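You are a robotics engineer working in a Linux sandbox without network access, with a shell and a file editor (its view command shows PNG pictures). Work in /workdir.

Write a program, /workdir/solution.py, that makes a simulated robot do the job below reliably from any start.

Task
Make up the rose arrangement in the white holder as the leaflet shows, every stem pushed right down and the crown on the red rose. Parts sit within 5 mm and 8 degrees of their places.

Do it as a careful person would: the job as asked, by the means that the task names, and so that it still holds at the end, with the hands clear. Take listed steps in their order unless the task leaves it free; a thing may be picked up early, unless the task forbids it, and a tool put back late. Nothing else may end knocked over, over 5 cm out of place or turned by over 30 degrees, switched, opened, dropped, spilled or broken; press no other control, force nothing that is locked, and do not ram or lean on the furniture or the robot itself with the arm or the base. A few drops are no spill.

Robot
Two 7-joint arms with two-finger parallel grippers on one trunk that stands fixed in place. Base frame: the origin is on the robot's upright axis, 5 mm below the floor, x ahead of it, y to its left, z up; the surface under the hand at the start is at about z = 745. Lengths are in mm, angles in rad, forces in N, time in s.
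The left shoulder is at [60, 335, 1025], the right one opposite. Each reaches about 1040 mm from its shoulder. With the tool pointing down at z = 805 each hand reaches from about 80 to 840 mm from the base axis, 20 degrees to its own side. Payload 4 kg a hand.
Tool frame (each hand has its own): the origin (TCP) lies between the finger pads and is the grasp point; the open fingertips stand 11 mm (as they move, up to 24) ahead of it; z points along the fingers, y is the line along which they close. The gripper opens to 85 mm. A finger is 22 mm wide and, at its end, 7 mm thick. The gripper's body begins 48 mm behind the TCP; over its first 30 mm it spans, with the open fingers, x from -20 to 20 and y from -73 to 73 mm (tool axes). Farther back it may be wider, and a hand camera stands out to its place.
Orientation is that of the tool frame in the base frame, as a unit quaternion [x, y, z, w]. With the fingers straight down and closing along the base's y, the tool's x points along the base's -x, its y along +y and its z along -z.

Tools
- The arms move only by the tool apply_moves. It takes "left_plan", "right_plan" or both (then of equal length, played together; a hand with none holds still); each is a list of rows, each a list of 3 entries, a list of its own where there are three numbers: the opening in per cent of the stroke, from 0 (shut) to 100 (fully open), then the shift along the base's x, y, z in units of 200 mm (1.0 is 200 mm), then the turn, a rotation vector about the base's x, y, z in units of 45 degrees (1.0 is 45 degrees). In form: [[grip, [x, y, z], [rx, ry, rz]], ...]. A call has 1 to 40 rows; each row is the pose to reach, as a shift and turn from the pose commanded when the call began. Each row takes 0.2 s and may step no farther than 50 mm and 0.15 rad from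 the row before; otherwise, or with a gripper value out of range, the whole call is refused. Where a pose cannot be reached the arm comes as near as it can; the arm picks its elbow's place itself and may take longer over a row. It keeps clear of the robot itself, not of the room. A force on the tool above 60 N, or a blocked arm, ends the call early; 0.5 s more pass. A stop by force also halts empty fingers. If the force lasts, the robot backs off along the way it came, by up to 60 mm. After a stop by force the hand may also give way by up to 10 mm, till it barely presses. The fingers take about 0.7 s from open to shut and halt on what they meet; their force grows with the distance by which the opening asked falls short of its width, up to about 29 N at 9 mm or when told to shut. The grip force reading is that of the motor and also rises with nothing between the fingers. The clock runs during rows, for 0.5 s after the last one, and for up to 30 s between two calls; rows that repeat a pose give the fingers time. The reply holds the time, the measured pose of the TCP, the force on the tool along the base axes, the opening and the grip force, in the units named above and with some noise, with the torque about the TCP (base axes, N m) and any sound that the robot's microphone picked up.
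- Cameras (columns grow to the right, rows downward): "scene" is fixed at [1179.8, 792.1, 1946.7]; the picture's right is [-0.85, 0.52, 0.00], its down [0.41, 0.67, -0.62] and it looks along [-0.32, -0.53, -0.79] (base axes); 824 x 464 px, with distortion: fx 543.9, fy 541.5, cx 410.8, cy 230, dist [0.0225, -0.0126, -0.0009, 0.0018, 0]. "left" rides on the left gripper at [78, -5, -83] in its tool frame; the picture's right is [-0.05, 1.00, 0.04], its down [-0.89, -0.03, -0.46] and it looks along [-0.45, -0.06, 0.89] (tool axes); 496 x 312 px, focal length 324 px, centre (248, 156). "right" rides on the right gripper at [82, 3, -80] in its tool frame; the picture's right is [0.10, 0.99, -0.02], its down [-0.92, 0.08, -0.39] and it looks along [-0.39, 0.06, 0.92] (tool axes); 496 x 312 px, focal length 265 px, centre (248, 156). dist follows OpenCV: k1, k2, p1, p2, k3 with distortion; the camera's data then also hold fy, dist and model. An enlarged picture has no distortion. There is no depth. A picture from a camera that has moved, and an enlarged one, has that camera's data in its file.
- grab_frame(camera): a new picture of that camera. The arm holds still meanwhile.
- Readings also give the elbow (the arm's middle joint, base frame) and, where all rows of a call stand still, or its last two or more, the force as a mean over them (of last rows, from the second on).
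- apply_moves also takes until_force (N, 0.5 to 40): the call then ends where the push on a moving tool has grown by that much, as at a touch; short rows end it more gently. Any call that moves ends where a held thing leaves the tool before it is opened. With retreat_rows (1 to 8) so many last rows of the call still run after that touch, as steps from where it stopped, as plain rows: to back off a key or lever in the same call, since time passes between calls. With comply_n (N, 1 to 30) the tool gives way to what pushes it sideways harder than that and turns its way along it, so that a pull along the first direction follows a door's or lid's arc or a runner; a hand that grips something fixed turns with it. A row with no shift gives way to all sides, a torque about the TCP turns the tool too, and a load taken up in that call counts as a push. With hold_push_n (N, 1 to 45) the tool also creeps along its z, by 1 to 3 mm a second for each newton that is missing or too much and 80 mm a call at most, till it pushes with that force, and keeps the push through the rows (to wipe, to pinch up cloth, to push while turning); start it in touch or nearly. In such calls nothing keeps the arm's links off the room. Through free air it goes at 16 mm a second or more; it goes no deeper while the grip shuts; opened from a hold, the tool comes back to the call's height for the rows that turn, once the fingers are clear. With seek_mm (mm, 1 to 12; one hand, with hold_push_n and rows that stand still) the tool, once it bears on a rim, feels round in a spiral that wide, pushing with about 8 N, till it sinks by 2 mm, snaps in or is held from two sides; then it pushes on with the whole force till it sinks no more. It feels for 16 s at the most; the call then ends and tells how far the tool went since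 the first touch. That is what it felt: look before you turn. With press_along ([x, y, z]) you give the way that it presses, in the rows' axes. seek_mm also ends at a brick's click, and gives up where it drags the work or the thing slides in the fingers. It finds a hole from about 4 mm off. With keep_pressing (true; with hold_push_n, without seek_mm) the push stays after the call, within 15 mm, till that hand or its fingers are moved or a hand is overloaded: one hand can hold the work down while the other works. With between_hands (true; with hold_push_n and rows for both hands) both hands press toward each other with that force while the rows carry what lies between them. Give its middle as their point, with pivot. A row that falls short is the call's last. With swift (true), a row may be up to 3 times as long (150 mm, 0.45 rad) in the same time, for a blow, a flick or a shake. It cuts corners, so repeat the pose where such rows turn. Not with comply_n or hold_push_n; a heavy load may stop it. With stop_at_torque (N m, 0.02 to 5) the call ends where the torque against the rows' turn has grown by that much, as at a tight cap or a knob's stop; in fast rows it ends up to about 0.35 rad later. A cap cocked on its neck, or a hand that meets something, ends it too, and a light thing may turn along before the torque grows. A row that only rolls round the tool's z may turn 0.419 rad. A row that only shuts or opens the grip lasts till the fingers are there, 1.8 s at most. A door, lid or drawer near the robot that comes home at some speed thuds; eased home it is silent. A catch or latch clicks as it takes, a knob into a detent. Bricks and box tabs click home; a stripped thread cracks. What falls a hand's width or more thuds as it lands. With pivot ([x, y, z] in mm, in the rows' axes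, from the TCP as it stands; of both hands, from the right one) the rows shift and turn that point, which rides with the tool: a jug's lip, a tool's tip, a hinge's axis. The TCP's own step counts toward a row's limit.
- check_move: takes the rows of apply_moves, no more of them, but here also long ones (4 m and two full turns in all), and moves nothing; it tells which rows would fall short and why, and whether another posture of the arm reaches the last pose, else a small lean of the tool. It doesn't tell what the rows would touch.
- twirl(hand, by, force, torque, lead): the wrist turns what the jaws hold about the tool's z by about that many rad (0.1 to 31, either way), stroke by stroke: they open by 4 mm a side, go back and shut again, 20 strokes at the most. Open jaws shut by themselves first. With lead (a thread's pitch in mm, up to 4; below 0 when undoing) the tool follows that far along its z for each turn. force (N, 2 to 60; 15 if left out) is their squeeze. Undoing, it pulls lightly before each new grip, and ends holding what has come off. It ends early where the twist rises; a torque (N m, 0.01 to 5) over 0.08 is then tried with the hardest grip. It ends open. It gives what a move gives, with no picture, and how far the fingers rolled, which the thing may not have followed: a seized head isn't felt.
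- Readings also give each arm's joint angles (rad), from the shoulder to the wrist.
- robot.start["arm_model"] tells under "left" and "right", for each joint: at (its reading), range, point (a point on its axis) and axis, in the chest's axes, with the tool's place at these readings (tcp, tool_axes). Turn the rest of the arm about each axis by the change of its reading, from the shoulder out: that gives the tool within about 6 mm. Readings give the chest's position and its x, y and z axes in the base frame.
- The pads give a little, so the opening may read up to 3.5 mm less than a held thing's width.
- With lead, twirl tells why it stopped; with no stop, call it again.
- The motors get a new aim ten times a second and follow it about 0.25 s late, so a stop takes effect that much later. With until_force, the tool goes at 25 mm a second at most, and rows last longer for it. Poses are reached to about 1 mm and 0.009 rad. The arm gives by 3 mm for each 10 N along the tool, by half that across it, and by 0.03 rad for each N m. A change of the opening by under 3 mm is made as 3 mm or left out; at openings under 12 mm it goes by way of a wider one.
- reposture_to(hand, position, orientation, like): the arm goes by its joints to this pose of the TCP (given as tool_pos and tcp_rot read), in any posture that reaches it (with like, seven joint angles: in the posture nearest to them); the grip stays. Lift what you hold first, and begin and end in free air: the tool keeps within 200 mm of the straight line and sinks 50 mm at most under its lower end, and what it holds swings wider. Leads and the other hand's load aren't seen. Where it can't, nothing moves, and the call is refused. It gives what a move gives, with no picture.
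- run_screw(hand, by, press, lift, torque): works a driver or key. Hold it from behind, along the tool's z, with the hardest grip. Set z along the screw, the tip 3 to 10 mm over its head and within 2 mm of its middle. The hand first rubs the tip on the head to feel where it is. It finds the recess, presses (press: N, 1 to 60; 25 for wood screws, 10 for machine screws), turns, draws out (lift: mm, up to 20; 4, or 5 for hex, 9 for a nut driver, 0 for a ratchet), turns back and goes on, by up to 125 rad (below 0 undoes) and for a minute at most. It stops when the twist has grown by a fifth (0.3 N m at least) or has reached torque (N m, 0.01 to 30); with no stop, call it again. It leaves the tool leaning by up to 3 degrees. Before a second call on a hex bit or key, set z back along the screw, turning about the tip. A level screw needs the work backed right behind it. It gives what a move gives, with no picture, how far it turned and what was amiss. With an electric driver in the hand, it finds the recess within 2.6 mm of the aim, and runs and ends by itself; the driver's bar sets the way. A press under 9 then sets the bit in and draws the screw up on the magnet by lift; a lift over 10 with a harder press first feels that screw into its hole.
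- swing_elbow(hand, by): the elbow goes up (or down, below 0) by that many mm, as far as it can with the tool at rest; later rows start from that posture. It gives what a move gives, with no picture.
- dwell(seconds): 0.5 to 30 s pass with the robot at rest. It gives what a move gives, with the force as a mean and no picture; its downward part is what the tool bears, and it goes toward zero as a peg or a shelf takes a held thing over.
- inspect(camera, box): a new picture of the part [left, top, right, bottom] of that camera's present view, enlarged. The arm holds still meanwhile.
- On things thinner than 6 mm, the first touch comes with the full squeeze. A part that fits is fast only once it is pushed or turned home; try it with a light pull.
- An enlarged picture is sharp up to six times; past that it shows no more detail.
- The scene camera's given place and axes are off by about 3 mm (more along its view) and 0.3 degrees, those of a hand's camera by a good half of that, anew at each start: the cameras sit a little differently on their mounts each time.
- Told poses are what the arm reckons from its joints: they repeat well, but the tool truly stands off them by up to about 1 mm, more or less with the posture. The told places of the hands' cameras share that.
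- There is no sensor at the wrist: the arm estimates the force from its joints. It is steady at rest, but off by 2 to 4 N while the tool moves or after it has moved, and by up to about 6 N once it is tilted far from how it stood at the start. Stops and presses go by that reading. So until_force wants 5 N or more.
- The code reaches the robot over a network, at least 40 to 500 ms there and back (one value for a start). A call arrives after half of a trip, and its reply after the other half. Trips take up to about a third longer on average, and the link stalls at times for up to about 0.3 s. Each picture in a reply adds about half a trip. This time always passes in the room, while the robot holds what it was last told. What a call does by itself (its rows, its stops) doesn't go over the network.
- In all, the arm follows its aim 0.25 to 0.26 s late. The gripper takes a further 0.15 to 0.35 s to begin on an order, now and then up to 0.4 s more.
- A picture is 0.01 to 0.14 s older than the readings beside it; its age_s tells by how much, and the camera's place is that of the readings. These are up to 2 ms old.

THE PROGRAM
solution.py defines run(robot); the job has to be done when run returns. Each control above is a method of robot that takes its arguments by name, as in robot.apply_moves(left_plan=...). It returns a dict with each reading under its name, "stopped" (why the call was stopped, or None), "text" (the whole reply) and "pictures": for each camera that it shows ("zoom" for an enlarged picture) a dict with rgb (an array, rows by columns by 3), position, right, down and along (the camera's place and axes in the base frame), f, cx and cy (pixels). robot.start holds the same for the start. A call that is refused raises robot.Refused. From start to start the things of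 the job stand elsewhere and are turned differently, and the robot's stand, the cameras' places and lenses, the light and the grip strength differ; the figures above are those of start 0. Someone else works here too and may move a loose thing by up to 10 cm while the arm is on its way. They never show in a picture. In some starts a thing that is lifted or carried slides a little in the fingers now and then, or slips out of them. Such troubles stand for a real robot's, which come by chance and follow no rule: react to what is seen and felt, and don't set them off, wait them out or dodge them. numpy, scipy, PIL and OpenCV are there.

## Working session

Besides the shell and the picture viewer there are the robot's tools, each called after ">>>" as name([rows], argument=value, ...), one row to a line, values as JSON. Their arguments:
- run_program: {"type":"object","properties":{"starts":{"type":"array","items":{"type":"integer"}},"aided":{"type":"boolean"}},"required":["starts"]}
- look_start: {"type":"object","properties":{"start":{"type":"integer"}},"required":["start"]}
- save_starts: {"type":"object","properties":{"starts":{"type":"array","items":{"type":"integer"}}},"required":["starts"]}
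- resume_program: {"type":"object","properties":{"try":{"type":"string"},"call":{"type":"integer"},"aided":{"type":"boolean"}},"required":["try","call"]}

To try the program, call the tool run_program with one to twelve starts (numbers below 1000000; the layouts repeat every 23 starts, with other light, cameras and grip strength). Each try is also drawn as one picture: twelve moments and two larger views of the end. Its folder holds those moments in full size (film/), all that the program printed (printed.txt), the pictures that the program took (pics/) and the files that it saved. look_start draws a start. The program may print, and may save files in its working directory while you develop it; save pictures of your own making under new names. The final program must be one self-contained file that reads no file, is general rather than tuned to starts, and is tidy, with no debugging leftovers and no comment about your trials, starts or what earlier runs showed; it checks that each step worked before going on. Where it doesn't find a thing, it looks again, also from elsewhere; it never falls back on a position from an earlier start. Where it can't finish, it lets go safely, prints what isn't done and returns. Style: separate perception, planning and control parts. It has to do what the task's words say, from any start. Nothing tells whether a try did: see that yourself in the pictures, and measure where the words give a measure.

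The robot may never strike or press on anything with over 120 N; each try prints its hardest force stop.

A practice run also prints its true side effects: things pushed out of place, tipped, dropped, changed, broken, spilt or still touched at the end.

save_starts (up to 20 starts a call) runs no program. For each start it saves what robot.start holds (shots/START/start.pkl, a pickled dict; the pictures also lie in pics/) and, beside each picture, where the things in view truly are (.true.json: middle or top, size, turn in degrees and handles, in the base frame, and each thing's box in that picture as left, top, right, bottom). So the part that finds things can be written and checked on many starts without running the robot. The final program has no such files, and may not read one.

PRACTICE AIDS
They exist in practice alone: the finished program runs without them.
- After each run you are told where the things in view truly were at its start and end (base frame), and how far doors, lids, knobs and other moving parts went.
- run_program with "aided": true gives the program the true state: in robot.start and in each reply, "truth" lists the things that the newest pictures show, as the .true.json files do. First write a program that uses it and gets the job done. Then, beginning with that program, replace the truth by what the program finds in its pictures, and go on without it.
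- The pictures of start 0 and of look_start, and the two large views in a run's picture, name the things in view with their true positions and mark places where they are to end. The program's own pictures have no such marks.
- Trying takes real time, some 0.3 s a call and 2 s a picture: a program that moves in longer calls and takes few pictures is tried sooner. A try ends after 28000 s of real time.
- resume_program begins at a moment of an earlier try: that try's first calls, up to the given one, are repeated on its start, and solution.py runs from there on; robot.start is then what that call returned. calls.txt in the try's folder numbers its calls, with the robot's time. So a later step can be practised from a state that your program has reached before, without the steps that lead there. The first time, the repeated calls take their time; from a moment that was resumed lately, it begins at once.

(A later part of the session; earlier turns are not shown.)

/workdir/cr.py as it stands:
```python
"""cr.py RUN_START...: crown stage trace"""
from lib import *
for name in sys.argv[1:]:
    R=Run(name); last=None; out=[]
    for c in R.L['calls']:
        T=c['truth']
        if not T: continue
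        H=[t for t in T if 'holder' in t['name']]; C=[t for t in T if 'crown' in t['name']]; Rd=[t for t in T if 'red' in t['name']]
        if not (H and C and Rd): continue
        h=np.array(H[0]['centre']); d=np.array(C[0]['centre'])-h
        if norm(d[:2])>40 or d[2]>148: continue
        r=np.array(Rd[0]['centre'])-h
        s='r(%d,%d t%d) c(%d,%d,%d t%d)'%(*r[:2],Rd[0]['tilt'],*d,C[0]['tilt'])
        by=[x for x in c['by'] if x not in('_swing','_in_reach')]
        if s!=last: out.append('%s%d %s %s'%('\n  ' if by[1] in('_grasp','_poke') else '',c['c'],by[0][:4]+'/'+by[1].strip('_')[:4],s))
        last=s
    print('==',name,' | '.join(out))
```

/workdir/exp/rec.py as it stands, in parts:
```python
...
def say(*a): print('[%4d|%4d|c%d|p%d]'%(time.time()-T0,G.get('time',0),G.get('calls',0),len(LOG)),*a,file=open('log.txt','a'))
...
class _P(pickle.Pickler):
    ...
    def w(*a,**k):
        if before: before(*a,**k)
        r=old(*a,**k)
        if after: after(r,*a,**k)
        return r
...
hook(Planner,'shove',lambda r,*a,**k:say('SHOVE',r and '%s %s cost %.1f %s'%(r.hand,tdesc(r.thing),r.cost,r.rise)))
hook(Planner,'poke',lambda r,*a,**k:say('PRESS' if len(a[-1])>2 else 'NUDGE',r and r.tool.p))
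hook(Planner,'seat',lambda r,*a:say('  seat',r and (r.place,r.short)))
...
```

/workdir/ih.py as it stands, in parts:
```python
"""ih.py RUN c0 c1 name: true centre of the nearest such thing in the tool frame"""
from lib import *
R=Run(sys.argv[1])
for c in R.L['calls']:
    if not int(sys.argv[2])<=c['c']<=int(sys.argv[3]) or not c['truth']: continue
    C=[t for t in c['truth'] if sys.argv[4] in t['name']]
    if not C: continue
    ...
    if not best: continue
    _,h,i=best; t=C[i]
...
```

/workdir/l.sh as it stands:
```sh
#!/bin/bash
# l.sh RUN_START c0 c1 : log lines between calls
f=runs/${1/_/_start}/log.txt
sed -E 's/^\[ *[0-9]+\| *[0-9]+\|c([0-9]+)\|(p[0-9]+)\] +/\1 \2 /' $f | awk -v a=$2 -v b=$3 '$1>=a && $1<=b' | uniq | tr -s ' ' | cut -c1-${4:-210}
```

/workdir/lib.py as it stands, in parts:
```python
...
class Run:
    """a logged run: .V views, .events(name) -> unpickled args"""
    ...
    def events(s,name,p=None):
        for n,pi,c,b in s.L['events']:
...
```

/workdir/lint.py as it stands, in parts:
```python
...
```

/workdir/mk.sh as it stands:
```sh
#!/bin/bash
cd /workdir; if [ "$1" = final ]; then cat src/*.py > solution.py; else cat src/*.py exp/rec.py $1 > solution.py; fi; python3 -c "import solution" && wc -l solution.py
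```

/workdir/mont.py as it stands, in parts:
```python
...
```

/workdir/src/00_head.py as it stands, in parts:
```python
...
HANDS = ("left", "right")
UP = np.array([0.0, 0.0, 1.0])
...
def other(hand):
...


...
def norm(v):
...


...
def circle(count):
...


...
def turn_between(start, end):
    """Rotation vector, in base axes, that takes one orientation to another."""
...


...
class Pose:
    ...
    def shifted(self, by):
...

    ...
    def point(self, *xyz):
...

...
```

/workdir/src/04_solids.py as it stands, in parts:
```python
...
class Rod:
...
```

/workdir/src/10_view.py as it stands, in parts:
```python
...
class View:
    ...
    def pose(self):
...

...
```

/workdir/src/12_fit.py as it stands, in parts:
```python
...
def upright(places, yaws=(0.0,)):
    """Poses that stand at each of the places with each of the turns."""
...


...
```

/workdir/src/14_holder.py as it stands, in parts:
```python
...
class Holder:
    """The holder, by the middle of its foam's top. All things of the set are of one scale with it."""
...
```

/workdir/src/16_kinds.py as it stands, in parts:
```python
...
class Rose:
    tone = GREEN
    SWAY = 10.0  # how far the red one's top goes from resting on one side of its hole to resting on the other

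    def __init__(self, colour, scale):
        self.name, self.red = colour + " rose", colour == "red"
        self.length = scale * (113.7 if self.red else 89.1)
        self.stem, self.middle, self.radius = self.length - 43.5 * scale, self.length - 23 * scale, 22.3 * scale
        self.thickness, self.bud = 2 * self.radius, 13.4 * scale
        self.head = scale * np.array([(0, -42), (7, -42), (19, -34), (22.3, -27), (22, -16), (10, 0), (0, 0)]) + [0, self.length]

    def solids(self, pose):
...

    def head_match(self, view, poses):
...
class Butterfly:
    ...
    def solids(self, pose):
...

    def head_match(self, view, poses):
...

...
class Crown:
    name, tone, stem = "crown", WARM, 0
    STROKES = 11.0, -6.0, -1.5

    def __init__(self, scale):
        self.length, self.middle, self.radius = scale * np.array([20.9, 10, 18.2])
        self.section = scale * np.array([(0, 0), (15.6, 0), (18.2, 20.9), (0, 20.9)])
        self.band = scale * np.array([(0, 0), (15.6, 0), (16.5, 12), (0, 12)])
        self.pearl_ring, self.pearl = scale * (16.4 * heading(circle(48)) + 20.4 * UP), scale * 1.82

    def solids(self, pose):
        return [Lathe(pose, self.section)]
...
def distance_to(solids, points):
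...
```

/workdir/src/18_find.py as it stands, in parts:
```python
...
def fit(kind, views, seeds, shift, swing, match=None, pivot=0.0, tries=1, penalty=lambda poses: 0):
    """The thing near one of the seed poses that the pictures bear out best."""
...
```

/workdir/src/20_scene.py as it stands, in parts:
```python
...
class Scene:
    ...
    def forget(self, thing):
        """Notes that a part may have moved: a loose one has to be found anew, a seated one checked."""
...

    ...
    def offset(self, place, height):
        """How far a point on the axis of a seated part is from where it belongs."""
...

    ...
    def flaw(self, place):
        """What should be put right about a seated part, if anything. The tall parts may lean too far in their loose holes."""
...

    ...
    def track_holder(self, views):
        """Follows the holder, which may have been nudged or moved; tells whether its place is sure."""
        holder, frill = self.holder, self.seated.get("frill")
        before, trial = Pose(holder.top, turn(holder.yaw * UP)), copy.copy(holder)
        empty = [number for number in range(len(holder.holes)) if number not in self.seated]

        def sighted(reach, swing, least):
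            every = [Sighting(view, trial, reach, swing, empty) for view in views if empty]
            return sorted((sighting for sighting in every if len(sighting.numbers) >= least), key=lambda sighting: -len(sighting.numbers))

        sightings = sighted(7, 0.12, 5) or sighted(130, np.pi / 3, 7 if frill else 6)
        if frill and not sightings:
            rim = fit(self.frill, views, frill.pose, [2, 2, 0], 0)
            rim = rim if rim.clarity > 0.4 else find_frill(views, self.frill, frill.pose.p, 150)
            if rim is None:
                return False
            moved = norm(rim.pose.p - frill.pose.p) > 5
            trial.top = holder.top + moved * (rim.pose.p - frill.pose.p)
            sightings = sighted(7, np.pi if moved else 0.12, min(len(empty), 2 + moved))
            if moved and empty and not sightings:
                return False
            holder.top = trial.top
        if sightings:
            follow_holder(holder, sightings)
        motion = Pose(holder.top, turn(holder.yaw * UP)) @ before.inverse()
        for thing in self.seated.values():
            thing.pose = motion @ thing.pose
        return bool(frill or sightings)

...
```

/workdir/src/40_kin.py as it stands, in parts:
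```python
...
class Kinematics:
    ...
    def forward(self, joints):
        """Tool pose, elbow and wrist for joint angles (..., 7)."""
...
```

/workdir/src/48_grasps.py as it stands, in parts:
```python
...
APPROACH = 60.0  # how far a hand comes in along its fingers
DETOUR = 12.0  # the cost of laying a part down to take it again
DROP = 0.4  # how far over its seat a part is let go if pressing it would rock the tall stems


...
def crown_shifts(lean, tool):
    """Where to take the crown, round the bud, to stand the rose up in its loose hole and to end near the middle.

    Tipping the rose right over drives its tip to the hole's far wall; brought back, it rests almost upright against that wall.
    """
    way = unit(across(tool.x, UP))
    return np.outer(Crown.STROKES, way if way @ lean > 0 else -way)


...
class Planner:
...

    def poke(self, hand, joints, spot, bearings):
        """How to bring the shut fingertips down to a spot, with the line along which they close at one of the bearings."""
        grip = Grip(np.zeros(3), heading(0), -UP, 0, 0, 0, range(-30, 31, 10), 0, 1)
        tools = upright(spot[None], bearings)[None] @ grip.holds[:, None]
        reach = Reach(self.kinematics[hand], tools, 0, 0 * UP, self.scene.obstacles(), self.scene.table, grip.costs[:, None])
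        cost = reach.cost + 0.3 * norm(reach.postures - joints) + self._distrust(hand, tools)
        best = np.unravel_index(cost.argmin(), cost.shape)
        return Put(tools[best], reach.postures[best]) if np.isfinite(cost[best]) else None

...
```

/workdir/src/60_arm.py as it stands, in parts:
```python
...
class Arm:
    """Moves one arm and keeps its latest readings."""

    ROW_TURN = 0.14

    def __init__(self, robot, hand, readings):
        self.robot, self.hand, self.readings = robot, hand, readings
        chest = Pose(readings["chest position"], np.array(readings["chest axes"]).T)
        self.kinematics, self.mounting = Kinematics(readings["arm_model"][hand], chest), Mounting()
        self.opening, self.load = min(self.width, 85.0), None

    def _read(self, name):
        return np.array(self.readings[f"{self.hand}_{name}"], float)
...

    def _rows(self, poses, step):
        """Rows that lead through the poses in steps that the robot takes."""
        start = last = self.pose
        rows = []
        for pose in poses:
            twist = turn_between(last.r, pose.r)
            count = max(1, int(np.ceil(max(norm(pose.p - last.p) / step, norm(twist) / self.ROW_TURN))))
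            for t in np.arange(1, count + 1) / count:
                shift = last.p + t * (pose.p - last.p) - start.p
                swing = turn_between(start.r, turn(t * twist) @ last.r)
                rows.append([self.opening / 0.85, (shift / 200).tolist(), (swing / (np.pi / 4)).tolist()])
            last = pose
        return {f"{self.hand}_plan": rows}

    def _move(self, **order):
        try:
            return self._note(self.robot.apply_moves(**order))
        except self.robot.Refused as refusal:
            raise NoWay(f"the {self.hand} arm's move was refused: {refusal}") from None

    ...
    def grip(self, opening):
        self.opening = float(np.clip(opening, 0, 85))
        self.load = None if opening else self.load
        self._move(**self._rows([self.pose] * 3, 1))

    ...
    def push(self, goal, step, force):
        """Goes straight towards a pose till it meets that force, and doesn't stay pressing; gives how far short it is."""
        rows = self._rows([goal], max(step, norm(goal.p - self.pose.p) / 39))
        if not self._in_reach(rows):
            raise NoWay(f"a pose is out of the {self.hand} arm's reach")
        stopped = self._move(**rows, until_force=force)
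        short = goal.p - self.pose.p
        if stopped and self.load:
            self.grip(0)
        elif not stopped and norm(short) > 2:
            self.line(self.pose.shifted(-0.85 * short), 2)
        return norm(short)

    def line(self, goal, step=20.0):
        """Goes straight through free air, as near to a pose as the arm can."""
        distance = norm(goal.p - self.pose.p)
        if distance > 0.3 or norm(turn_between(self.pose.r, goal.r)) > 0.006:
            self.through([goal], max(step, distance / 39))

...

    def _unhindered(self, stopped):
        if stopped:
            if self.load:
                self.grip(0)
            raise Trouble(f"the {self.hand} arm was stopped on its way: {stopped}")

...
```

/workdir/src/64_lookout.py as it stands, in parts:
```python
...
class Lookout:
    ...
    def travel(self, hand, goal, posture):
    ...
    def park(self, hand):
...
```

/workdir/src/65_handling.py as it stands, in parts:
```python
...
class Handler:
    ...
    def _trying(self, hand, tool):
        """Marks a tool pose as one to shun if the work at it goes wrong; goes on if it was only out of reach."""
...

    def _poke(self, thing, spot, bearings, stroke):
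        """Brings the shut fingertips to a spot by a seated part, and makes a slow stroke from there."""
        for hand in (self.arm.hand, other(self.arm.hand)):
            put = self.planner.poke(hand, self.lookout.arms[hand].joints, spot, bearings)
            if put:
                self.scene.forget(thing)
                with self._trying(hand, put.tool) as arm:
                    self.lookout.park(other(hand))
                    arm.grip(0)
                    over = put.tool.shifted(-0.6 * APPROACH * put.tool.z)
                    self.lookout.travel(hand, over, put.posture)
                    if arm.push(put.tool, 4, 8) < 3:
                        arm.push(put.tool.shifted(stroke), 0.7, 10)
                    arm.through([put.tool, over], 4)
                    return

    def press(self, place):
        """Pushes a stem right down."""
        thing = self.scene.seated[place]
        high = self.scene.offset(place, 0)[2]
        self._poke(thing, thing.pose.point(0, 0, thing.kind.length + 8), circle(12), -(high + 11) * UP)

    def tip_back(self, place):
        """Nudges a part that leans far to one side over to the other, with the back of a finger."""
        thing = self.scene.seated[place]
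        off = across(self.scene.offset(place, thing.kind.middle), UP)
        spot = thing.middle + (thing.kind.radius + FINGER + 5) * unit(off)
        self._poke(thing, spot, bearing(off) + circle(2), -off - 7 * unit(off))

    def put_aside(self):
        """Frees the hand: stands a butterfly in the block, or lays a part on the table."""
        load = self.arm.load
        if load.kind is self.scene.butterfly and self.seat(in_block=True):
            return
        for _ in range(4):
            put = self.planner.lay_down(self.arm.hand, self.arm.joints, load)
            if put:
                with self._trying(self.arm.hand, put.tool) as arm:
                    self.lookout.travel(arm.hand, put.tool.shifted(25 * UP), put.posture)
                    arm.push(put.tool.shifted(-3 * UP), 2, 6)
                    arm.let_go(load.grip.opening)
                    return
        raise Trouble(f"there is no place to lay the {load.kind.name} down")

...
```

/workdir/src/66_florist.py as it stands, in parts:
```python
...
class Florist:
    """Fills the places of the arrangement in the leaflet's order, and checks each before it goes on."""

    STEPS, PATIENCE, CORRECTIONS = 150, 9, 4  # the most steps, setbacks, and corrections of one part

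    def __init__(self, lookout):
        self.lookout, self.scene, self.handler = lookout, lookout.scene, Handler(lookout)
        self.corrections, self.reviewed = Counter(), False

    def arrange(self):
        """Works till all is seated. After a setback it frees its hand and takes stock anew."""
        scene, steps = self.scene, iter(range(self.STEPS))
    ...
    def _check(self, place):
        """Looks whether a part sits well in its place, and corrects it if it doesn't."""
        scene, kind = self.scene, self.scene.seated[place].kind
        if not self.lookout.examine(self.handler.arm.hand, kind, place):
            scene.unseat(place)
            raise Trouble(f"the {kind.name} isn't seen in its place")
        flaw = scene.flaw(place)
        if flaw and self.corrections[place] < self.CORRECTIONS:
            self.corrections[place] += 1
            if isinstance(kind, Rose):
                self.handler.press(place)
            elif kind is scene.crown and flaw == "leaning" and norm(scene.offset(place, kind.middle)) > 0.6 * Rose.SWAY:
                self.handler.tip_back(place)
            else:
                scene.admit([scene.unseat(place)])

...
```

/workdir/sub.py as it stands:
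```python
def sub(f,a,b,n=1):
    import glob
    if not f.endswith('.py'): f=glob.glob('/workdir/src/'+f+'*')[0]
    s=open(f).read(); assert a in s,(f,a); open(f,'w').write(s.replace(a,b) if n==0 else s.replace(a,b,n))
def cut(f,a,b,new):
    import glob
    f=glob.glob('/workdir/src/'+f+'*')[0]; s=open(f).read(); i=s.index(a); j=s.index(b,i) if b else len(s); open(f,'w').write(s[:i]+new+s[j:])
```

```bash
cd /workdir && cat > t_track.py <<'EOF'
from lib import *
np.set_printoptions(precision=1,suppress=True)
A=[]
for name in sys.argv[1:]:
    R=Run(name); out=[]
    for p,(scene,views) in R.events('track_holder'):
        if len([k for k in scene.seated if not isinstance(k,str)])<10: continue
        fr=scene.seated['frill']; rim=fit(scene.frill,views,fr.pose,[2,2,0],0)
        roses=[scene.seated[k] for k in Holder.RING]
        def match(view,poses): return np.mean([scene.cream.head_match(view,r.pose.shifted(poses.p-fr.pose.p)) for r in roses],axis=0)
        t=time.time(); ring=fit(scene.frill,views,fr.pose,[1.5,1.5,0],0,match); t=time.time()-t
        T=[x for v in views for x in v.truth or [] if 'holder' in x['name']]
        if not T: continue
        true=(T[0]['centre']-scene.holder.top)[:2]
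        A.append([true,(rim.pose.p-fr.pose.p)[:2],(ring.pose.p-fr.pose.p)[:2]]); out.append(A[-1])
    out=np.array(out); print(name,len(out),'true',out[:,0].mean(0),out[:,0].std(0),'rim',out[:,1].mean(0),out[:,1].std(0),'ring',out[:,2].mean(0),out[:,2].std(0),'%.1fs'%t)
EOF
python3 t_track.py 021_{92,93,94,95,73,74,75,76,77,80} 2>&1 | head -20
```

```text
021_92 16 true [-1.  -0.2] [0. 0.] rim [-0.4  0.1] [0.3 0.3] ring [ 0.1 -0.7] [0.1 0.4] 0.2s
021_93 6 true [ 0.9 -0.2] [0. 0.] rim [0.  0.9] [0.2 0.1] ring [0.5 0.4] [0.  0.3] 0.2s
021_94 14 true [-0.2 -0.3] [0. 0.] rim [ 0.4 -0.3] [0.2 0.3] ring [ 0.5 -0.5] [0.4 0.3] 0.1s
021_95 6 true [-0.  -0.6] [0. 0.] rim [-0.1  0.2] [0.1 0.3] ring [-0.7 -0.1] [0.5 0.3] 0.1s
021_73 15 true [-0.1 -0.1] [0.4 0. ] rim [-0.  -0.6] [0.3 0.3] ring [-0.1 -0.2] [0.2 0.5] 0.3s
021_74 5 true [-0.2  0.7] [0. 0.] rim [-0.5  0.6] [0.1 0.2] ring [-1.9  0.3] [0.  0.3] 0.1s
021_75 17 true [ 1.1 -0.6] [0. 0.] rim [-0.4  1.8] [0.2 0.3] ring [-0.4  0.5] [0.5 0.8] 0.2s
021_76 9 true [ 0.8 -0.9] [0. 0.] rim [-0.1 -0.1] [0.1 0.2] ring [0.6 0.7] [0.6 0.4] 0.1s
021_77 5 true [ 0.4 -0.6] [0. 0.] rim [-0.2 -0.4] [0.1 0.3] ring [-0.4 -0.2] [0.5 0.2] 0.1s
021_80 14 true [0.8 0.2] [0. 0.] rim [-0.  -0.5] [0.4 0.2] ring [0.6 0.2] [0.3 0.4] 0.2s
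```

```bash
cd /workdir && cat > e.py <<'EOF'
from sub import *
sub('16',"    SWAY = 10.0  # how far the red one's top goes from resting on one side of its hole to resting on the other\n","")
sub('16',"    STROKES = 11.0, -6.0, -1.5\n","")
sub('48',"np.outer(Crown.STROKES, way","np.outer(STROKES, way")
sub('48',"DROP = 0.4  # how far over its seat a part is let go if pressing it would rock the tall stems\n","DROP = 0.6  # how far over its seat a part is let go if pressing it would rock the tall stems\nSTROKES = 10.3, -5.3, -1.0  # where the crown takes the red rose in turn: right over, back to the near wall, and free\n")
sub('20',"""        sightings = sighted(7, 0.12, 5) or sighted(130, np.pi / 3, 7 if frill else 6)
""","""        rim, sightings = None, sighted(7, 0.12, 5) or sighted(130, np.pi / 3, 7 if frill else 6)
""")
sub('20',"holder.top + moved * (rim.pose.p - frill.pose.p)","holder.top + rim.pose.p - frill.pose.p")
sub('20',"            thing.pose = motion @ thing.pose\n","            thing.pose = rim.pose if rim and thing is frill else motion @ thing.pose\n")
cut('65',"    def _poke(","    def put_aside",'''    def press(self, place):
        """Pushes a stem right down with the shut fingertips."""
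        thing = self.scene.seated[place]
        spot, stroke = thing.pose.point(0, 0, thing.kind.length + 8), self.scene.offset(place, 0)[2] + 11
        for hand in (self.arm.hand, other(self.arm.hand)):
            put = self.planner.poke(hand, self.lookout.arms[hand].joints, spot)
            if put:
                self.scene.forget(thing)
                with self._trying(hand, put.tool) as arm:
                    self.lookout.park(other(hand))
                    arm.grip(0)
                    over = put.tool.shifted(-0.6 * APPROACH * put.tool.z)
                    self.lookout.travel(hand, over, put.posture)
                    if arm.push(put.tool, 4, 8) < 3:
                        arm.push(put.tool.shifted(-stroke * UP), 0.7, 10)
                    arm.line(put.tool, 4)
                    arm.line(over, 4)
                    return

''')
sub('48','''    def poke(self, hand, joints, spot, bearings):
        """How to bring the shut fingertips down to a spot, with the line along which they close at one of the bearings."""''','''    def poke(self, hand, joints, spot):
        """How to bring the shut fingertips down to a spot."""''')
sub('48',"upright(spot[None], bearings)","upright(spot[None], circle(12))")
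sub('66',"""            elif kind is scene.crown and flaw == "leaning" and norm(scene.offset(place, kind.middle)) > 0.6 * Rose.SWAY:
                self.handler.tip_back(place)
""","")
sub('66',"""        flaw = scene.flaw(place)
        if flaw and self""","""        if scene.flaw(place) and self""")
sub('66',"150, 9, 4","150, 9, 7")
cut('60',"    def _rows(self","    def _move(",'''    def _rows(self, goal, step, least=1):
        """Rows that lead straight to a pose in steps that the robot takes."""
        shift, twist = goal.p - self.pose.p, turn_between(self.pose.r, goal.r)
        count = int(np.clip(np.ceil(max(norm(shift) / step, norm(twist) / self.ROW_TURN)), least, self.MOST_ROWS))
        return {f"{self.hand}_plan": [[self.opening / 0.85, (share * shift / 200).tolist(), (share * twist / (np.pi / 4)).tolist()]
                                      for share in np.arange(1, count + 1) / count]}

''')
sub('60',"    ROW_TURN = 0.14\n","    ROW_TURN, MOST_ROWS = 0.14, 40\n")
sub('60',"self._rows([self.pose] * 3, 1)","self._rows(self.pose, 1, 3)")
sub('60',"self._rows([goal], max(step, norm(goal.p - self.pose.p) / 39))","self._rows(goal, step)")
cut('60',"        distance = norm(goal.p - self.pose.p)\n","    def _unhindered",'''        if norm(goal.p - self.pose.p) > 0.3 or norm(turn_between(self.pose.r, goal.r)) > 0.006:
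            self._unhindered(self._move(**self._rows(goal, step)))

''')
sub('exp/rec.py',"say('PRESS' if len(a[-1])>2 else 'NUDGE',","say('PRESS',")
EOF
python3 e.py && python3 lint.py; grep -n "through" src/*.py | head -5; cat > k.sh <<'EOF'
#!/bin/bash
# k.sh RUN: compact troubles per start
for d in runs/$1_start*; do echo "== ${d##*start}: picks $(grep -c PICK $d/log.txt) lay $(grep -c LAY $d/log.txt) held $(grep -c ' held ' $d/log.txt) unsure $(grep -c ' held . False' $d/log.txt) $(tail -1 $d/printed.txt | cut -c1-60)"
grep "!\|STOP\|REFUSED\|SHOVE\|PRESS\|Traceback\|CHECK.*False\|holder False\| cm \| high \| turned " $d/log.txt | sed -E 's/^\[ *[0-9]+\| *[0-9]+\|c([0-9]+)\|(p[0-9]+)\] +/\1 \2 /' | tr -s ' ' | uniq -f2 | cut -c1-${2:-130} | head -${3:-8}; done
EOF
chmod +x k.sh; ./k.sh 021
```

```text
undefined set()
unused ['FINGER', '__matmul__', '__getitem__']
attrs? set()
long []
src/18_find.py:103:    """Poses of stems that begin at one of the points and run through another; the best of those that are alike."""
src/44_route.py:36:        """The postures to go through, straight from one to the next, for a short and clear way; or None."""
src/60_arm.py:81:        """Goes straight through free air, as near to a pose as the arm can."""
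== 73: picks 21 lay 0 held 19 unsure 4 The arrangement is complete.
120 p36 ! NoWay there is no clear way for the right arm
317 p75 ! NoWay the red rose lies a little otherwise
== 74: picks 15 lay 1 held 17 unsure 4 The arrangement is complete.
87 p31 ! Trouble the cream rose isn't seen where it was
115 p40 ! NoWay there is no clear way for the right arm
== 75: picks 14 lay 0 held 20 unsure 5 Not done: a crown isn't seen to sit true.
416 p101 ! NoWay the butterfly lies a little otherwise
450 p109 CHECK butterfly 9 True but^(744,245,925 t3|62/50) high flaws 7.3 6.4 3.4 ERR [ 1.5 -0.7 8. ] tilt 3.2/2 yaw 1 | seat ERR 
== 76: picks 15 lay 2 held 21 unsure 4 The arrangement is complete.
573 p137 CHECK butterfly 8 True but^(623,134,921 t3|64/25) high flaws 4.1 7.5 11.2 ERR [-1.4 6.3 4.6] tilt 3.6/3 yaw -10 | seat ER
== 77: picks 19 lay 2 held 19 unsure 6 The arrangement is complete.
101 p32 REFUSED reposture_to it found no way there; nothing moved
137 p38 ! NoWay there is no clear way for the right arm
328 p76 ! NoWay the cream rose lies a little otherwise
330 p76 ! NoWay there is no clear way for the right arm
== 80: picks 18 lay 2 held 19 unsure 2 The arrangement is complete.
126 p37 ! NoWay the cream rose lies a little otherwise
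134 p39 ! Trouble the cream rose isn't seen where it was
== 92: picks 16 lay 1 held 21 unsure 3 Not done: a crown isn't seen to sit true.
509 p121 ! NoWay the butterfly lies a little otherwise
== 93: picks 19 lay 0 held 18 unsure 5 The arrangement is complete.
318 p77 cm left hand would fall short: row 18, 19, 20, 21, 22, 23, 24, 25, 26, 27, 28, 29, 30, 31, 32, 33, 34, 35, 36, 37, 38, 39 
318 p77 ! NoWay a pose is out of the left arm's reach
323 p77 cm left hand would fall short: row 30, 31, 32, 33, 34, 35, 36, 37, 38, 39 (row 30: the arm would meet the other arm; short
323 p77 ! NoWay a pose is out of the left arm's reach
327 p77 cm left hand would fall short: row 31, 32, 33, 34, 35, 36, 37, 38, 39 (row 31: the arm would meet the other arm; short by 
327 p77 ! NoWay a pose is out of the left arm's reach
331 p77 cm left hand would fall short: row 30, 31, 32, 33, 34, 35, 36, 37, 38, 39 (row 30: the arm would meet the other arm; short
331 p77 ! NoWay a pose is out of the left arm's reach
== 94: picks 15 lay 1 held 19 unsure 5 Not done: a crown isn't seen to sit true.
83 p29 ! NoWay the cream rose lies a little otherwise
== 95: picks 13 lay 0 held 19 unsure 5 The arrangement is complete.
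470 p115 ! Trouble the grasp on the crown failed
```

```bash
cd /workdir && ./l.sh 021_93 300 365 330 | sed -E 's/row [0-9, ]+\(/(/' | cut -c1-190 | head -30; ./l.sh 021_95 455 505 200 | head; grep -n "FINGER" src/*.py; cat src/40_kin.py src/46_viewpoints.py
```

```text
303 p75 push left 3.2 F [ 0.4 -2. 2.9] w 44.4
311 p77 holder True [529.1 117.2 841.8] -49.7 ([530.0, 117.0], -50.0)
311 p77 CHECK cream rose 4 True cre^(492,156,865 t2|89/78) None flaws -0.3 2.5 2.2 ERR [-0.3 -0.6 -0.3] tilt 2.2/3 | seat ERR [1. 0.6 0. ] tilt 0.0/3
311 p77 PICK left red(422,-271,763 t89|73/72) cost 1.6 lean 25 w58 direct True
318 p77 cm left hand would fall short: (row 18: the arm would meet the other arm; short by 7.0 mm and 0.0 rad; no clear posture reaches the last pose from here; it does with the tool turned 
318 p77 ! NoWay a pose is out of the left arm's reach
318 p77 PICK left red(422,-271,763 t89|73/72) cost 1.9 lean -45 w58 direct True
323 p77 cm left hand would fall short: (row 30: the arm would meet the other arm; short by 4.0 mm and 0.0 rad; no clear posture reaches the last pose from here; it does with the tool turned 
323 p77 ! NoWay a pose is out of the left arm's reach
323 p77 PICK left red(422,-271,763 t89|73/72) cost 2.0 lean 45 w58 direct True
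327 p77 cm left hand would fall short: (row 31: the arm would meet the other arm; short by 9.0 mm and 0.0 rad; no clear posture reaches the last pose from here; it does with the tool turned 
327 p77 ! NoWay a pose is out of the left arm's reach
327 p77 PICK left red(422,-271,763 t89|73/72) cost 3.4 lean -45 w58 direct True
331 p77 cm left hand would fall short: (row 30: the arm would meet the other arm; short by 4.0 mm and 0.0 rad; no clear posture reaches the last pose from here; it does with the tool turned 
331 p77 ! NoWay a pose is out of the left arm's reach
331 p77 PICK left red(422,-271,763 t89|73/72) cost 3.5 lean 25 w58 direct True
336 p77 cm left hand would fall short: (row 17: the arm would meet the other arm; short by 4.0 mm and 0.0 rad; no clear posture reaches the last pose from here; it does with the tool turned 
336 p77 ! NoWay a pose is out of the left arm's reach
336 p77 PICK left red(422,-271,763 t89|73/72) cost 4.6 lean 45 w58 direct True
340 p77 cm left hand would fall short: (row 30: the arm would meet the other arm; short by 4.0 mm and 0.0 rad; no clear posture reaches the last pose from here; it does with the tool turned 
340 p77 ! NoWay a pose is out of the left arm's reach
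340 p77 Setback: a pose is out of the left arm's reach.
344 p79 holder True [529.1 117.2 841.8] -49.7 ([530.0, 117.0], -50.0)
365 p86 stock True 7 lea(907,109,1005 t0|78/19) blo(493,-98,739 t0|69/60) red(422,-270,763 t88|78/73) cro(342,135,750 t0|70/66) but^(597,-78,863 t3|74/47) but^(607,-147,864 t3|69/51) but^(58
365 p86 PICK left red(422,-270,763 t88|78/73) cost 4.9 lean -55 w58 direct True
455 p112 holder True [552. 384.6 839.7] 1.8 ([552.0, 384.0], 2.0)
455 p112 CHECK butterfly 7 True but^(550,452,916 t0|77/66) None flaws -0.3 0.4 0.3 ERR [ 0.1 -0.4 0.3] tilt 0.2/0 yaw 0 | seat ERR [-0.1 -0.5 0.6] tilt 0.0/0 yaw -0
458 p114 holder True [552. 384.6 839.7] 1.8 ([552.0, 384.0], 2.0)
458 p114 CHECK butterfly 7 True but^(550,452,916 t0|77/42) None flaws -0.2 0.7 0.7 ERR [ 0.2 -0.3 0.4] tilt 0.3/0 yaw -1 | seat ERR [-0.1 -0.5 0.6] tilt 0.0/0 yaw -0
458 p114 CHECK butterfly 8 True but^(496,344,915 t2|81/76) None flaws -0.8 5.0 2.4 ERR [-0.3 2.3 -0.1] tilt 2.4/3 yaw -1 | seat ERR [-1.7 4.8 0.6] tilt 0.0/3 yaw -1
458 p114 CHECK butterfly 9 True but^(612,353,915 t0|51/48) None flaws -0.5 1.8 1.3 ERR [1.6 1.3 0.1] tilt 0.8/0 yaw 3 | seat ERR [0.9 0.5 0.6] tilt 0.0/0 yaw 2
458 p114 PICK left cro(374,365,746 t0|72/68) cost 0.6 lean 0 w53 direct True
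464 p115 again cro(374,365,746 t0|79/79) 0.69 moved [ 0.3 -0.1 0. ] ERR [0.7 0.2 0.1] tilt 0.0/0
468 p115 shut 0.0
470 p115 ! Trouble the grasp on the crown failed
src/40_kin.py:5:FINGER = 7.0  # its thickness


# ---------------------------------------------------------------- Planning: the arms' reach and routes

FINGER = 7.0  # its thickness


def fingertip_reach(opening):
    """How far the fingertips stand ahead of the TCP."""
    return np.sqrt(57.5 ** 2 - (opening / 2 - 5.7) ** 2) - 33


def hand_balls(opening):
    """The gripper, its camera and the wrist as balls in the tool frame."""
    tip, face = fingertip_reach(opening), opening / 2
    knuckle, outer = np.array([face + 7.5, tip - 44.5]), np.array([face + 25.5, tip - 51])
    crank = np.array([56 + 0.08 * opening, -63 - 0.28 * opening])
    finger = [(x, face + 3.7, z, 4.2) for x in (-7.5, 0, 7.5) for z in np.linspace(tip - 3.5, tip - 35, 6)]
    finger += [(x, *yz, 7) for x in (-7, 7) for yz in [(face + 11, tip - 37), (face + 18, tip - 45)]]
    finger += [(x, *yz, 7.5) for x in (-7, 7) for yz in np.linspace(outer, crank, 4)]
    finger += [(x, *yz, 7) for x in (-13, 0, 13) for yz in np.linspace(knuckle, [13, -77], 5)[:-1]]
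    body = [(0, y, z, 17) for y, z in ((0, -64), (-22, -78), (22, -78), (0, -90))]
    body += [(22 * np.cos(a), 22 * np.sin(a), -112, 17) for a in np.arange(6) * np.pi / 3]
    body += [(0, 0, z, r) for z, r in ((-140, 41), (-180, 41), (-220, 43), (-265, 48), (-310, 55))]
    body += [(-45, y, z, 15) for y in (-8, 8) for z in (-93, -111)]
    body += [(82, 0, -97, 22), (55, 0, -110, 11)]
    body += [(x, y, -149, 16) for x in (48, 68) for y in (-35, -12, 12, 35)]
    return np.vstack([finger, np.multiply(finger, [1, -1, 1, 1]), np.add(body, [0, 0, 0, 5])])


class Kinematics:
    """One arm as a ball shoulder, a hinged elbow and a ball wrist."""

    SWIVELS = np.radians([0, -20, 20, -40, 40, -60, 60, -80, 80])
    TRUNK = [Rod(np.array(a, float), np.array(b, float), radius) for a, b, radius in (
        ((-65, 0, 700), (-65, 0, 1600), 45), ((-10, -70, 1620), (-10, 70, 1620), 150), ((10, -420, 660), (10, 420, 660), 150))]

    def __init__(self, model, chest):
        points = np.array(model["point"] + [model["tcp"]], float)
        axes = unit(np.array(model["axis"], float))
        tool = np.array(model["tool_axes"], float).T
        for j, reading in enumerate(model["at"]):
            back = turn(-reading * axes[j])
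            points[j + 1:] = (points[j + 1:] - points[j]) @ back.T + points[j]
            axes[j + 1:] = axes[j + 1:] @ back.T
            tool = back @ tool
        frame = axes_from(points[7] - points[5], np.cross(axes[1], points[7] - points[5]))
        self.signs = np.sign([axes[j] @ frame[:, 2 - j % 2] for j in range(7)])
        heights = (points - points[0]) @ frame[:, 2]
        self.upper, self.fore, self.hand = np.diff(heights[[1, 3, 5, 7]])
        self.shoulder = chest.point(*(points[0] + heights[1] * frame[:, 2]))
        self.frame = chest.r @ frame
        self.tool = frame.T @ tool
        self.limits = np.array(model["range"], float)
        self.side = np.sign(self.shoulder[1])

    @staticmethod
    def _euler(r):
        """z-y-z angles of rotation matrices, the middle one positive."""
        first = np.arctan2(r[..., 1, 2], r[..., 0, 2])
        last = np.arctan2(r[..., 2, 1], -r[..., 2, 0])
        return first, np.arccos(np.clip(r[..., 2, 2], -1, 1)), last

    def forward(self, joints):
        """Tool pose, elbow and wrist for joint angles (..., 7)."""
        angles = np.asarray(joints, float) * self.signs
        r, frames = self.frame, []
        for j in range(7):
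            r = r @ turn(angles[..., j, None] * np.eye(3)[2 - j % 2])
            frames.append(r)
        elbow = self.shoulder + self.upper * frames[1][..., 2]
        wrist = elbow + self.fore * frames[3][..., 2]
        return Pose(wrist + self.hand * r[..., 2], r @ self.tool), elbow, wrist

    def postures(self, pose):
        """Joint angles (..., swivel, 7) for tool poses, and how awkward each is (inf: out of range)."""
        flange = pose.r @ self.tool.T
        span = pose.p - self.hand * flange[..., 2] - self.shoulder
        length = norm(span)[..., None]
        line = unit(span)[..., None, :]
        top = unit(across(UP, line))
        out = np.cos(self.SWIVELS)[:, None] * top + np.sin(self.SWIVELS)[:, None] * np.cross(top, line)
        lift = np.arccos(np.clip((self.upper ** 2 + length ** 2 - self.fore ** 2) / (2 * self.upper * length), -1, 1))
        bend = np.arccos(np.clip((length ** 2 - self.upper ** 2 - self.fore ** 2) / (2 * self.upper * self.fore), -1, 1))
        hinge = np.cross(out, line)

        def link(angle):
            z = np.cos(angle)[..., None] * line + np.sin(angle)[..., None] * out
            return np.stack([np.cross(hinge, z), hinge, z], axis=-1)

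        shoulder = self._euler(self.frame.T @ link(lift))
        wrist = self._euler(np.swapaxes(link(lift - bend), -1, -2) @ flange[..., None, :, :])
        behind = np.abs(shoulder[2]) > np.pi / 2 + 0.4
        shoulder = (wrap(shoulder[0] + np.pi * behind), np.where(behind, -1, 1) * shoulder[1],
                    wrap(shoulder[2] + np.pi * behind))
        joints = np.stack([*shoulder, bend + 0 * wrist[0], *wrist], axis=-1) * self.signs
        room = np.minimum(joints - self.limits[:, 0], self.limits[:, 1] - joints)
        room[..., 3] = np.minimum(room[..., 3], joints[..., 3] - 0.25)
        room[..., 5] = np.minimum(room[..., 5], np.abs(joints[..., 5]) - 0.1)
        inward = np.maximum(0, -self.side * self.SWIVELS)
        cost = 0.5 * self.SWIVELS ** 2 + inward ** 2 + 6 * np.sum(np.maximum(0, 0.5 - room) ** 2, axis=-1)
        elbow = self.shoulder + self.upper * link(lift)[..., 2]
        return joints, np.where((room.min(axis=-1) > 0.1) & (norm(elbow[..., :2]) > 170), cost, np.inf)

    def solids(self, joints, spare):
        """The arm in a posture as an obstacle."""
        tool, elbow, wrist = self.forward(joints)
        rods = [(self.shoulder, elbow, 48), (elbow, wrist, 45), (wrist, tool.point(0, 0, -110), 45),
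                (tool.point(0, -50, -60), tool.point(0, 50, -60), 20), (tool.point(0, -20, -10), tool.point(0, 20, -10), 22),
                (tool.point(62, 0, -150), tool.point(80, 0, -97), 32)]
        return [Rod(a, b, radius + spare) for a, b, radius in rods]

    def forearm_gap(self, joints, solids, floor):
        _, elbow, wrist = self.forward(joints)
        balls = np.array([(0, 0, z, 55) for z in np.linspace(0, self.fore, 6)])
        return clearance(Pose(wrist, axes_from(elbow - wrist)), balls, solids + self.TRUNK, floor)

    def gap(self, joints, balls, solids, floor):
        """How far the arm, with balls that ride on its tool, keeps from the solids, the floor and the robot itself."""
        tool, elbow, _ = self.forward(joints)
        upper_arm = np.array([(0, 0, z, 55) for z in np.linspace(0, self.upper - 100, 5)])
        column = Rod(self.shoulder, self.shoulder - 290 * UP, 60)
        folded = segment_distance(tool.place(balls[:, :3]), self.shoulder, elbow[..., None, :]) - balls[:, 3] - 60
        return np.min([clearance(tool, balls, solids + self.TRUNK + [column], floor), folded.min(axis=-1),
                       clearance(Pose(elbow, axes_from(self.shoulder - elbow)), upper_arm, solids + self.TRUNK, -np.inf),
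                       self.forearm_gap(joints, solids, floor)], axis=0)


# ---------------------------------------------------------------- Planning: where to look from

def sight_is_free(eyes, targets, solids, spare=12.0):
    """Whether nothing stands between eyes and targets, leaving out the last bit before the target."""
    steps = spare + (norm(eyes - targets)[..., None] - spare) * np.linspace(0, 1, 40) ** 2
    points = np.asarray(targets)[..., None, :] + steps[..., None] * unit(eyes - targets)[..., None, :]
    return distance_to(solids, points).min(axis=-1) > 2


def backdrop_is_free(eyes, targets, solids):
    return sight_is_free(targets + 500 * unit(targets - eyes), targets, solids)


def eyes_around(target, distances, elevations):
    """Camera places on shells round a target."""
    azimuth, elevation, distance = np.meshgrid(circle(24), np.radians(elevations), distances)
    ways = heading(azimuth) * np.cos(elevation)[..., None] + np.sin(elevation)[..., None] * UP
    return np.unique((target + distance[..., None] * ways).reshape(-1, 3).round(1), axis=0)


def viewpoints(kinematics, joints, mount, balls, target, eyes, eye_cost, solids, floor, roll=0.0):
    """Tool poses and postures that aim a hand's camera at the target from one of the eyes, best first."""
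    eye_cost = np.where(norm(eyes - kinematics.shoulder) < 900, eye_cost, np.inf)
    usable = cheapest(eye_cost, 200)
    if not len(usable):
        return []
    rolls = turn(np.outer(circle(18), UP)) @ turn([-0.12, 0, 0])
    axes = axes_from(target - eyes[usable])[:, None] @ rolls
    tools = Pose(np.repeat(eyes[usable], len(rolls), axis=0), axes.reshape(-1, 3, 3)) @ mount.inverse()
    options, cost = kinematics.postures(tools)
    cost += 0.15 * norm(options - joints) + (1.0 if roll else 0.04) * (options[..., 6] - roll) ** 2
    order = cheapest(cost.min(axis=1) + np.repeat(eye_cost[usable], len(rolls)), 700)
    postures = options[order, cost[order].argmin(axis=1)]
    if len(order):
        clear = kinematics.gap(postures, balls, solids, floor) > 28
        order, postures = order[clear], postures[clear]
    return [(tools[order[k]], postures[k]) for k in (0, 5, 20, 80, 200) if k < len(order)]


def side_views(target, eye, blockers, backdrop):
    """Eyes round an upright target and their costs, low where they see it well and a quarter turn from another eye."""
    eyes = eyes_around(target, [290, 370, 460], [20, 35, 50])
    cost = 4 * np.cos(bearing(eyes - target) - bearing(eye - target)) ** 2 + norm(eyes - target) / 200
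    return eyes, cost + 8 * ~sight_is_free(eyes, target, blockers) + 2 * ~backdrop_is_free(eyes, target, backdrop)


def resting_poses(kinematics, work, eye):
    """Poses and postures out to an arm's own side, those first that are far from the work and don't hide it from an eye."""
    ways = heading(kinematics.side * np.linspace(0.6, 1.9, 6))
    poses = Pose(kinematics.shoulder + 380 * ways + 110 * UP, axes_from(-UP, ways))
    options, cost = kinematics.postures(poses)
    postures = options[np.arange(len(ways)), cost.argmin(axis=1)]
    arms = [kinematics.solids(posture, 15) for posture in postures]
    cost = [3 * np.mean(~sight_is_free(eye, work, arm)) + 3 * ramp(norm(across(work - place, UP)).min(), 450, 150) + 0.05 * k
            for k, (arm, place) in enumerate(zip(arms, poses.p))]
    return [(poses[k], postures[k]) for k in np.argsort(cost)]


def next_view(scene, views, aimed, focus):
    """The spot of the table that most needs another look, eyes round it, and the cost of each of them."""
    solids = scene.holder.solids() + solids_of(thing for thing in scene.fixtures + scene.loose if not thing.kind.stem)
    spots = grid_around(scene.foot + 15 * UP, scene.EXTENT, 40)
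    spots[distance_to(solids, spots) < 0] += 55 * UP
    spots = spots[distance_to(solids, spots) > 8]
    if scene.block:
        spots = np.vstack([spots] + [scene.block.pose.place(scene.block.kind.bottoms) + height * UP for height in (90, 130)])
    need = 0.03 + ramp(scene.over_table(spots), -190, -60) + (0 if focus is None else 4 * ramp(norm(across(spots - focus, UP)), 170, 70))
    sights = [np.zeros_like(spots)]
    for view in views:
        shown = view.shows(spots, 25) & (view.project(spots)[1] > 0.42)
        shown[shown] = sight_is_free(view.pose.p, spots[shown], solids)
        sights.append(shown[:, None] * unit(view.pose.p - spots))
        need[shown] *= 0.55
    for target in aimed:
        need[norm(spots - target) < 150] *= 0.75
    near = norm(spots[:, None] - spots) < 170
    middle = np.argmax(near @ need)
    wanted = cheapest(-need * near[middle], 30)
    eyes = eyes_around(spots[middle], [400, 470], [48, 60, 72])
    alike = np.max([dot(unit(eyes[:, None] - spots[wanted]), sight[wanted]) for sight in sights], axis=0)
    gains = sight_is_free(eyes[:, None], spots[wanted], solids) * (0.3 + ramp(alike, 1, 0.8))
    return spots[middle], eyes, norm(across(eyes - spots[middle], UP)) / 300 - 4 * gains @ need[wanted] / need[wanted].sum()
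```

```bash
cd /workdir && cat > t.py <<'EOF'
from lib import *
np.set_printoptions(precision=2,suppress=True)
R=Run('021_93'); rd=dict(R.L['start']); A={h:Arm(None,h,rd) for h in HANDS}
for c in R.L['calls']:
    rd.update(c['rd'])
    if c['c'] in (318,323,327,336,370,372,374,376):
        L,Rr=A['left'],A['right']; t,e,w=L.kinematics.forward(L.joints); t2,e2,w2=Rr.kinematics.forward(Rr.joints)
        S=Rr.kinematics.solids(Rr.joints,0)
        print(c['c'],c['by'][:2],'L',t.p.round(),w.round(),e.round(),'R',t2.p.round(),w2.round(),e2.round(),'gap',min((distance_to(S,np.linspace(r.a,r.b,20))-r.radius).min() for r in L.kinematics.solids(L.joints,0)).round())
EOF
python3 t.py; grep " cm " runs/021_start93/log.txt | head -1 | cut -c200-400; python3 ih.py 021_95 461 470 crown | cut -c1-150; cat src/44_route.py
```

```text
318 ['_in_reach', 'push'] L [ 306. -176.  981.] [  26. -187. 1113.] [ 192.   22. 1279.] R [ 223. -671. 1135.] [ 223. -672. 1444.] [  91. -387. 1440.] gap 59.0
323 ['_in_reach', 'push'] L [ 322. -176. 1004.] [ 103. -198. 1223.] [ 159.   84. 1351.] R [ 223. -671. 1135.] [ 223. -672. 1444.] [  91. -387. 1440.] gap 68.0
327 ['_in_reach', 'push'] L [ 320. -176. 1005.] [ 102. -199. 1223.] [ 150.   83. 1353.] R [ 223. -671. 1135.] [ 223. -672. 1444.] [  91. -387. 1440.] gap 66.0
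336 ['_in_reach', 'push'] L [ 305. -176.  981.] [  25. -185. 1112.] [ 192.   23. 1280.] R [ 223. -671. 1135.] [ 223. -672. 1444.] [  91. -387. 1440.] gap 61.0
370 ['_swing', 'travel'] L [ 288.  562. 1147.] [ 352.  538. 1448.] [  93.  359. 1443.] R [ 224. -672. 1135.] [ 224. -673. 1444.] [  90. -389. 1440.] gap 564.0
372 ['_swing', 'travel'] L [ 385. -270.  841.] [ 211. -258. 1097.] [ 211.   13. 1257.] R [ 224. -672. 1135.] [ 224. -673. 1444.] [  90. -389. 1440.] gap 75.0
374 ['push', 'travel'] L [ 386. -270.  818.] [ 215. -256. 1076.] [ 215.    8. 1247.] R [ 224. -672. 1135.] [ 224. -673. 1444.] [  90. -389. 1440.] gap 78.0
376 ['through', 'line'] L [ 395. -270.  803.] [ 221. -259. 1059.] [ 217.    1. 1235.] R [ 224. -672. 1135.] [ 224. -673. 1444.] [  90. -389. 1440.] gap 83.0
0 mm and 0.0 rad; no clear posture reaches the last pose from here; it does with the tool turned by [-0.087, -0.157, -0.192] rad about the base axes)
461 travel/_travel left tool [356.6 363.5 856.4] z [ 0.  0. -1.] local [ -9.8 -14.2 109.4] t 0 w 54.1 F [0.1, -0.5, 0.9]
463 push/travel left tool [374.7 364.7 825.5] z [-0.  0. -1.] local [ 0.   0.5 78.5] t 0 w 54.1 F [0.5, -0.4, 0.8]
465 line/_reach_for left tool [374.5 365.2 807.5] z [-0.  0. -1.] local [-54.2   1.6  60.5] t 0 w 54.1 F [0.9, -0.9, 0.6]
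467 push/_reach_for left tool [374.8 365.4 765.2] z [-0.  0. -1.] local [-97.2   2.8  18.3] t 0 w 54.1 F [-0.2, 0.3, 0.4]
468 grip/_grasp left tool [375.  365.2 765.5] z [ 0. -0. -1.] local [-97.3   3.6  18.4] t 0 w 0.0 F [0.4, 0.6, 0.3]
469 grip/let_go left tool [375.  365.2 765.5] z [ 0. -0. -1.] local [-97.3   3.6  18.4] t 0 w 54.4 F [0.4, 0.6, 0.4]
470 line/let_go left tool [374.5 366.  826.2] z [ 0. -0. -1.] local [-97.    3.   79.1] t 0 w 54.4 F [0.2, -0.3, -0.6]


class Router:
    """Finds ways for an arm, with balls that ride on its tool, round solids and over a floor."""

    LEVERS = np.array([750, 750, 550, 550, 300, 320, 120])  # about how far the hand goes for each radian of a joint
    random = np.random.default_rng(0)

    def __init__(self, kinematics, balls, solids, floor):
        self.kinematics, self.balls, self.solids, self.floor = kinematics, balls, solids, floor

    def gaps(self, postures):
        return self.kinematics.gap(postures, self.balls, self.solids, self.floor)

    def open_air(self, pose, joints):
        """The nearest pose with room all round to which the hand can draw back in a straight line, and its posture."""
        ways = unit([UP, UP - pose.z, 0.1 * UP - pose.z, UP + 0.6 * unit(across(self.kinematics.shoulder - pose.p, UP))])
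        lengths = np.arange(0, 241, 12)
        path = pose.shifted(ways[:, None] * lengths[:, None])
        options, cost = self.kinematics.postures(path)
        changes = options - options[0, 0, norm(options[0, 0] - joints).argmin()]
        cost = np.where(np.abs(changes).max(axis=-1) < 1.5, cost + 3 * norm(changes) ** 2, np.inf)
        in_reach = np.logical_and.accumulate(np.isfinite(cost.min(axis=-1)) | (lengths < 30), axis=1)
        gaps = clearance(path, self.balls, self.solids, -np.inf, 28)
        merit = gaps + clearance(path, self.balls, [], self.floor, 24) + 3 * np.minimum.accumulate(gaps, axis=1) - lengths / 25
        best = np.unravel_index(np.where(in_reach, merit, -np.inf).argmax(), merit.shape)
        return path[best], options[best][cost[best].argmin()] if np.isfinite(cost[best].min()) else joints

    def _effort(self, start, end):
        return norm((end - start) * self.LEVERS)

    def _sweep(self, start, end):
        return np.linspace(start, end, int(self._effort(start, end) / 15) + 3)

    def route(self, start, end):
        """The postures to go through, straight from one to the next, for a short and clear way; or None."""
        nodes, known = np.array([start, end]), {}
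        at_ends = self.gaps(nodes) - 1

        def are_clear(postures):
            wanted = np.min(at_ends + self._effort(postures[:, None], nodes[:2]) / 20, axis=1)
            return self.gaps(postures) > np.minimum(wanted, 22)

        for spread in (0, 0.2, 0.35, 0.5, 0.7, 0.9):
            extra = np.linspace(start, end, 50) + spread * self.random.normal(size=(50, 7))
            extra = np.clip(extra, *(self.kinematics.limits + [0.15, -0.15]).T)
            nodes = np.vstack([nodes, extra[are_clear(extra) & (spread > 0)]])
            lengths = self._effort(nodes[:, None], nodes) + 250
            for edge in (edge for edge, clear in known.items() if not clear):
                lengths[edge] = 0
            for _ in range(120):
                earlier, chain = dijkstra(lengths, indices=0, return_predecessors=True)[1], [1]
                while chain[0] > 0:
                    chain.insert(0, earlier[chain[0]])
                if chain[0] < 0:
                    break
                for edge in zip(chain, chain[1:]):
                    known[edge] = known.get(edge) or are_clear(self._sweep(*nodes[list(edge)])).all()
                    if not known[edge]:
                        lengths[edge] = 0
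                        break
                else:
                    return [posture for edge in zip(chain, chain[1:]) for posture in self._legs(*nodes[list(edge)])]

    def _legs(self, start, end):
        """Cuts a sweep into legs in which the tool neither swings wide nor sags; gives their ends."""
        for count in range(1, 12):
            stops = np.linspace(start, end, count + 1)
            places = self.kinematics.forward(np.linspace(stops[:-1], stops[1:], 9))[0].p
            bulge, sag = norm(places - np.linspace(places[0], places[-1], 9)), places[[0, -1], :, 2].min(axis=0) - places[..., 2]
            if bulge.max() < 130 and sag.max() < 30 and np.abs(end - start).max() < 1.7 * count:
                break
        return stops[1:]
```

```bash
cd /workdir && cat > e.py <<'EOF'
from sub import *
sub('40',"FINGER = 7.0  # its thickness\n\n\n","")
sub('40',"""        self.side = np.sign(self.shoulder[1])
""","""        self.side, opposite = np.sign(self.shoulder[1]), self.shoulder * [1, -1, 1]
        self.body = self.TRUNK + [Rod(opposite - self.COLUMN * UP, opposite + self.upper * UP, 75)]
""")
sub('40',"solids + self.TRUNK","solids + self.body",0)
sub('40',"self.shoulder - 290 * UP","self.shoulder - self.COLUMN * UP")
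sub('40',"    TRUNK = [","    COLUMN = 290  # the height of the column under each shoulder\n    TRUNK = [")
EOF
python3 e.py && python3 lint.py && ./mk.sh
```

```text
undefined set()
unused ['__matmul__', '__getitem__']
attrs? set()
long []
2497 solution.py
```

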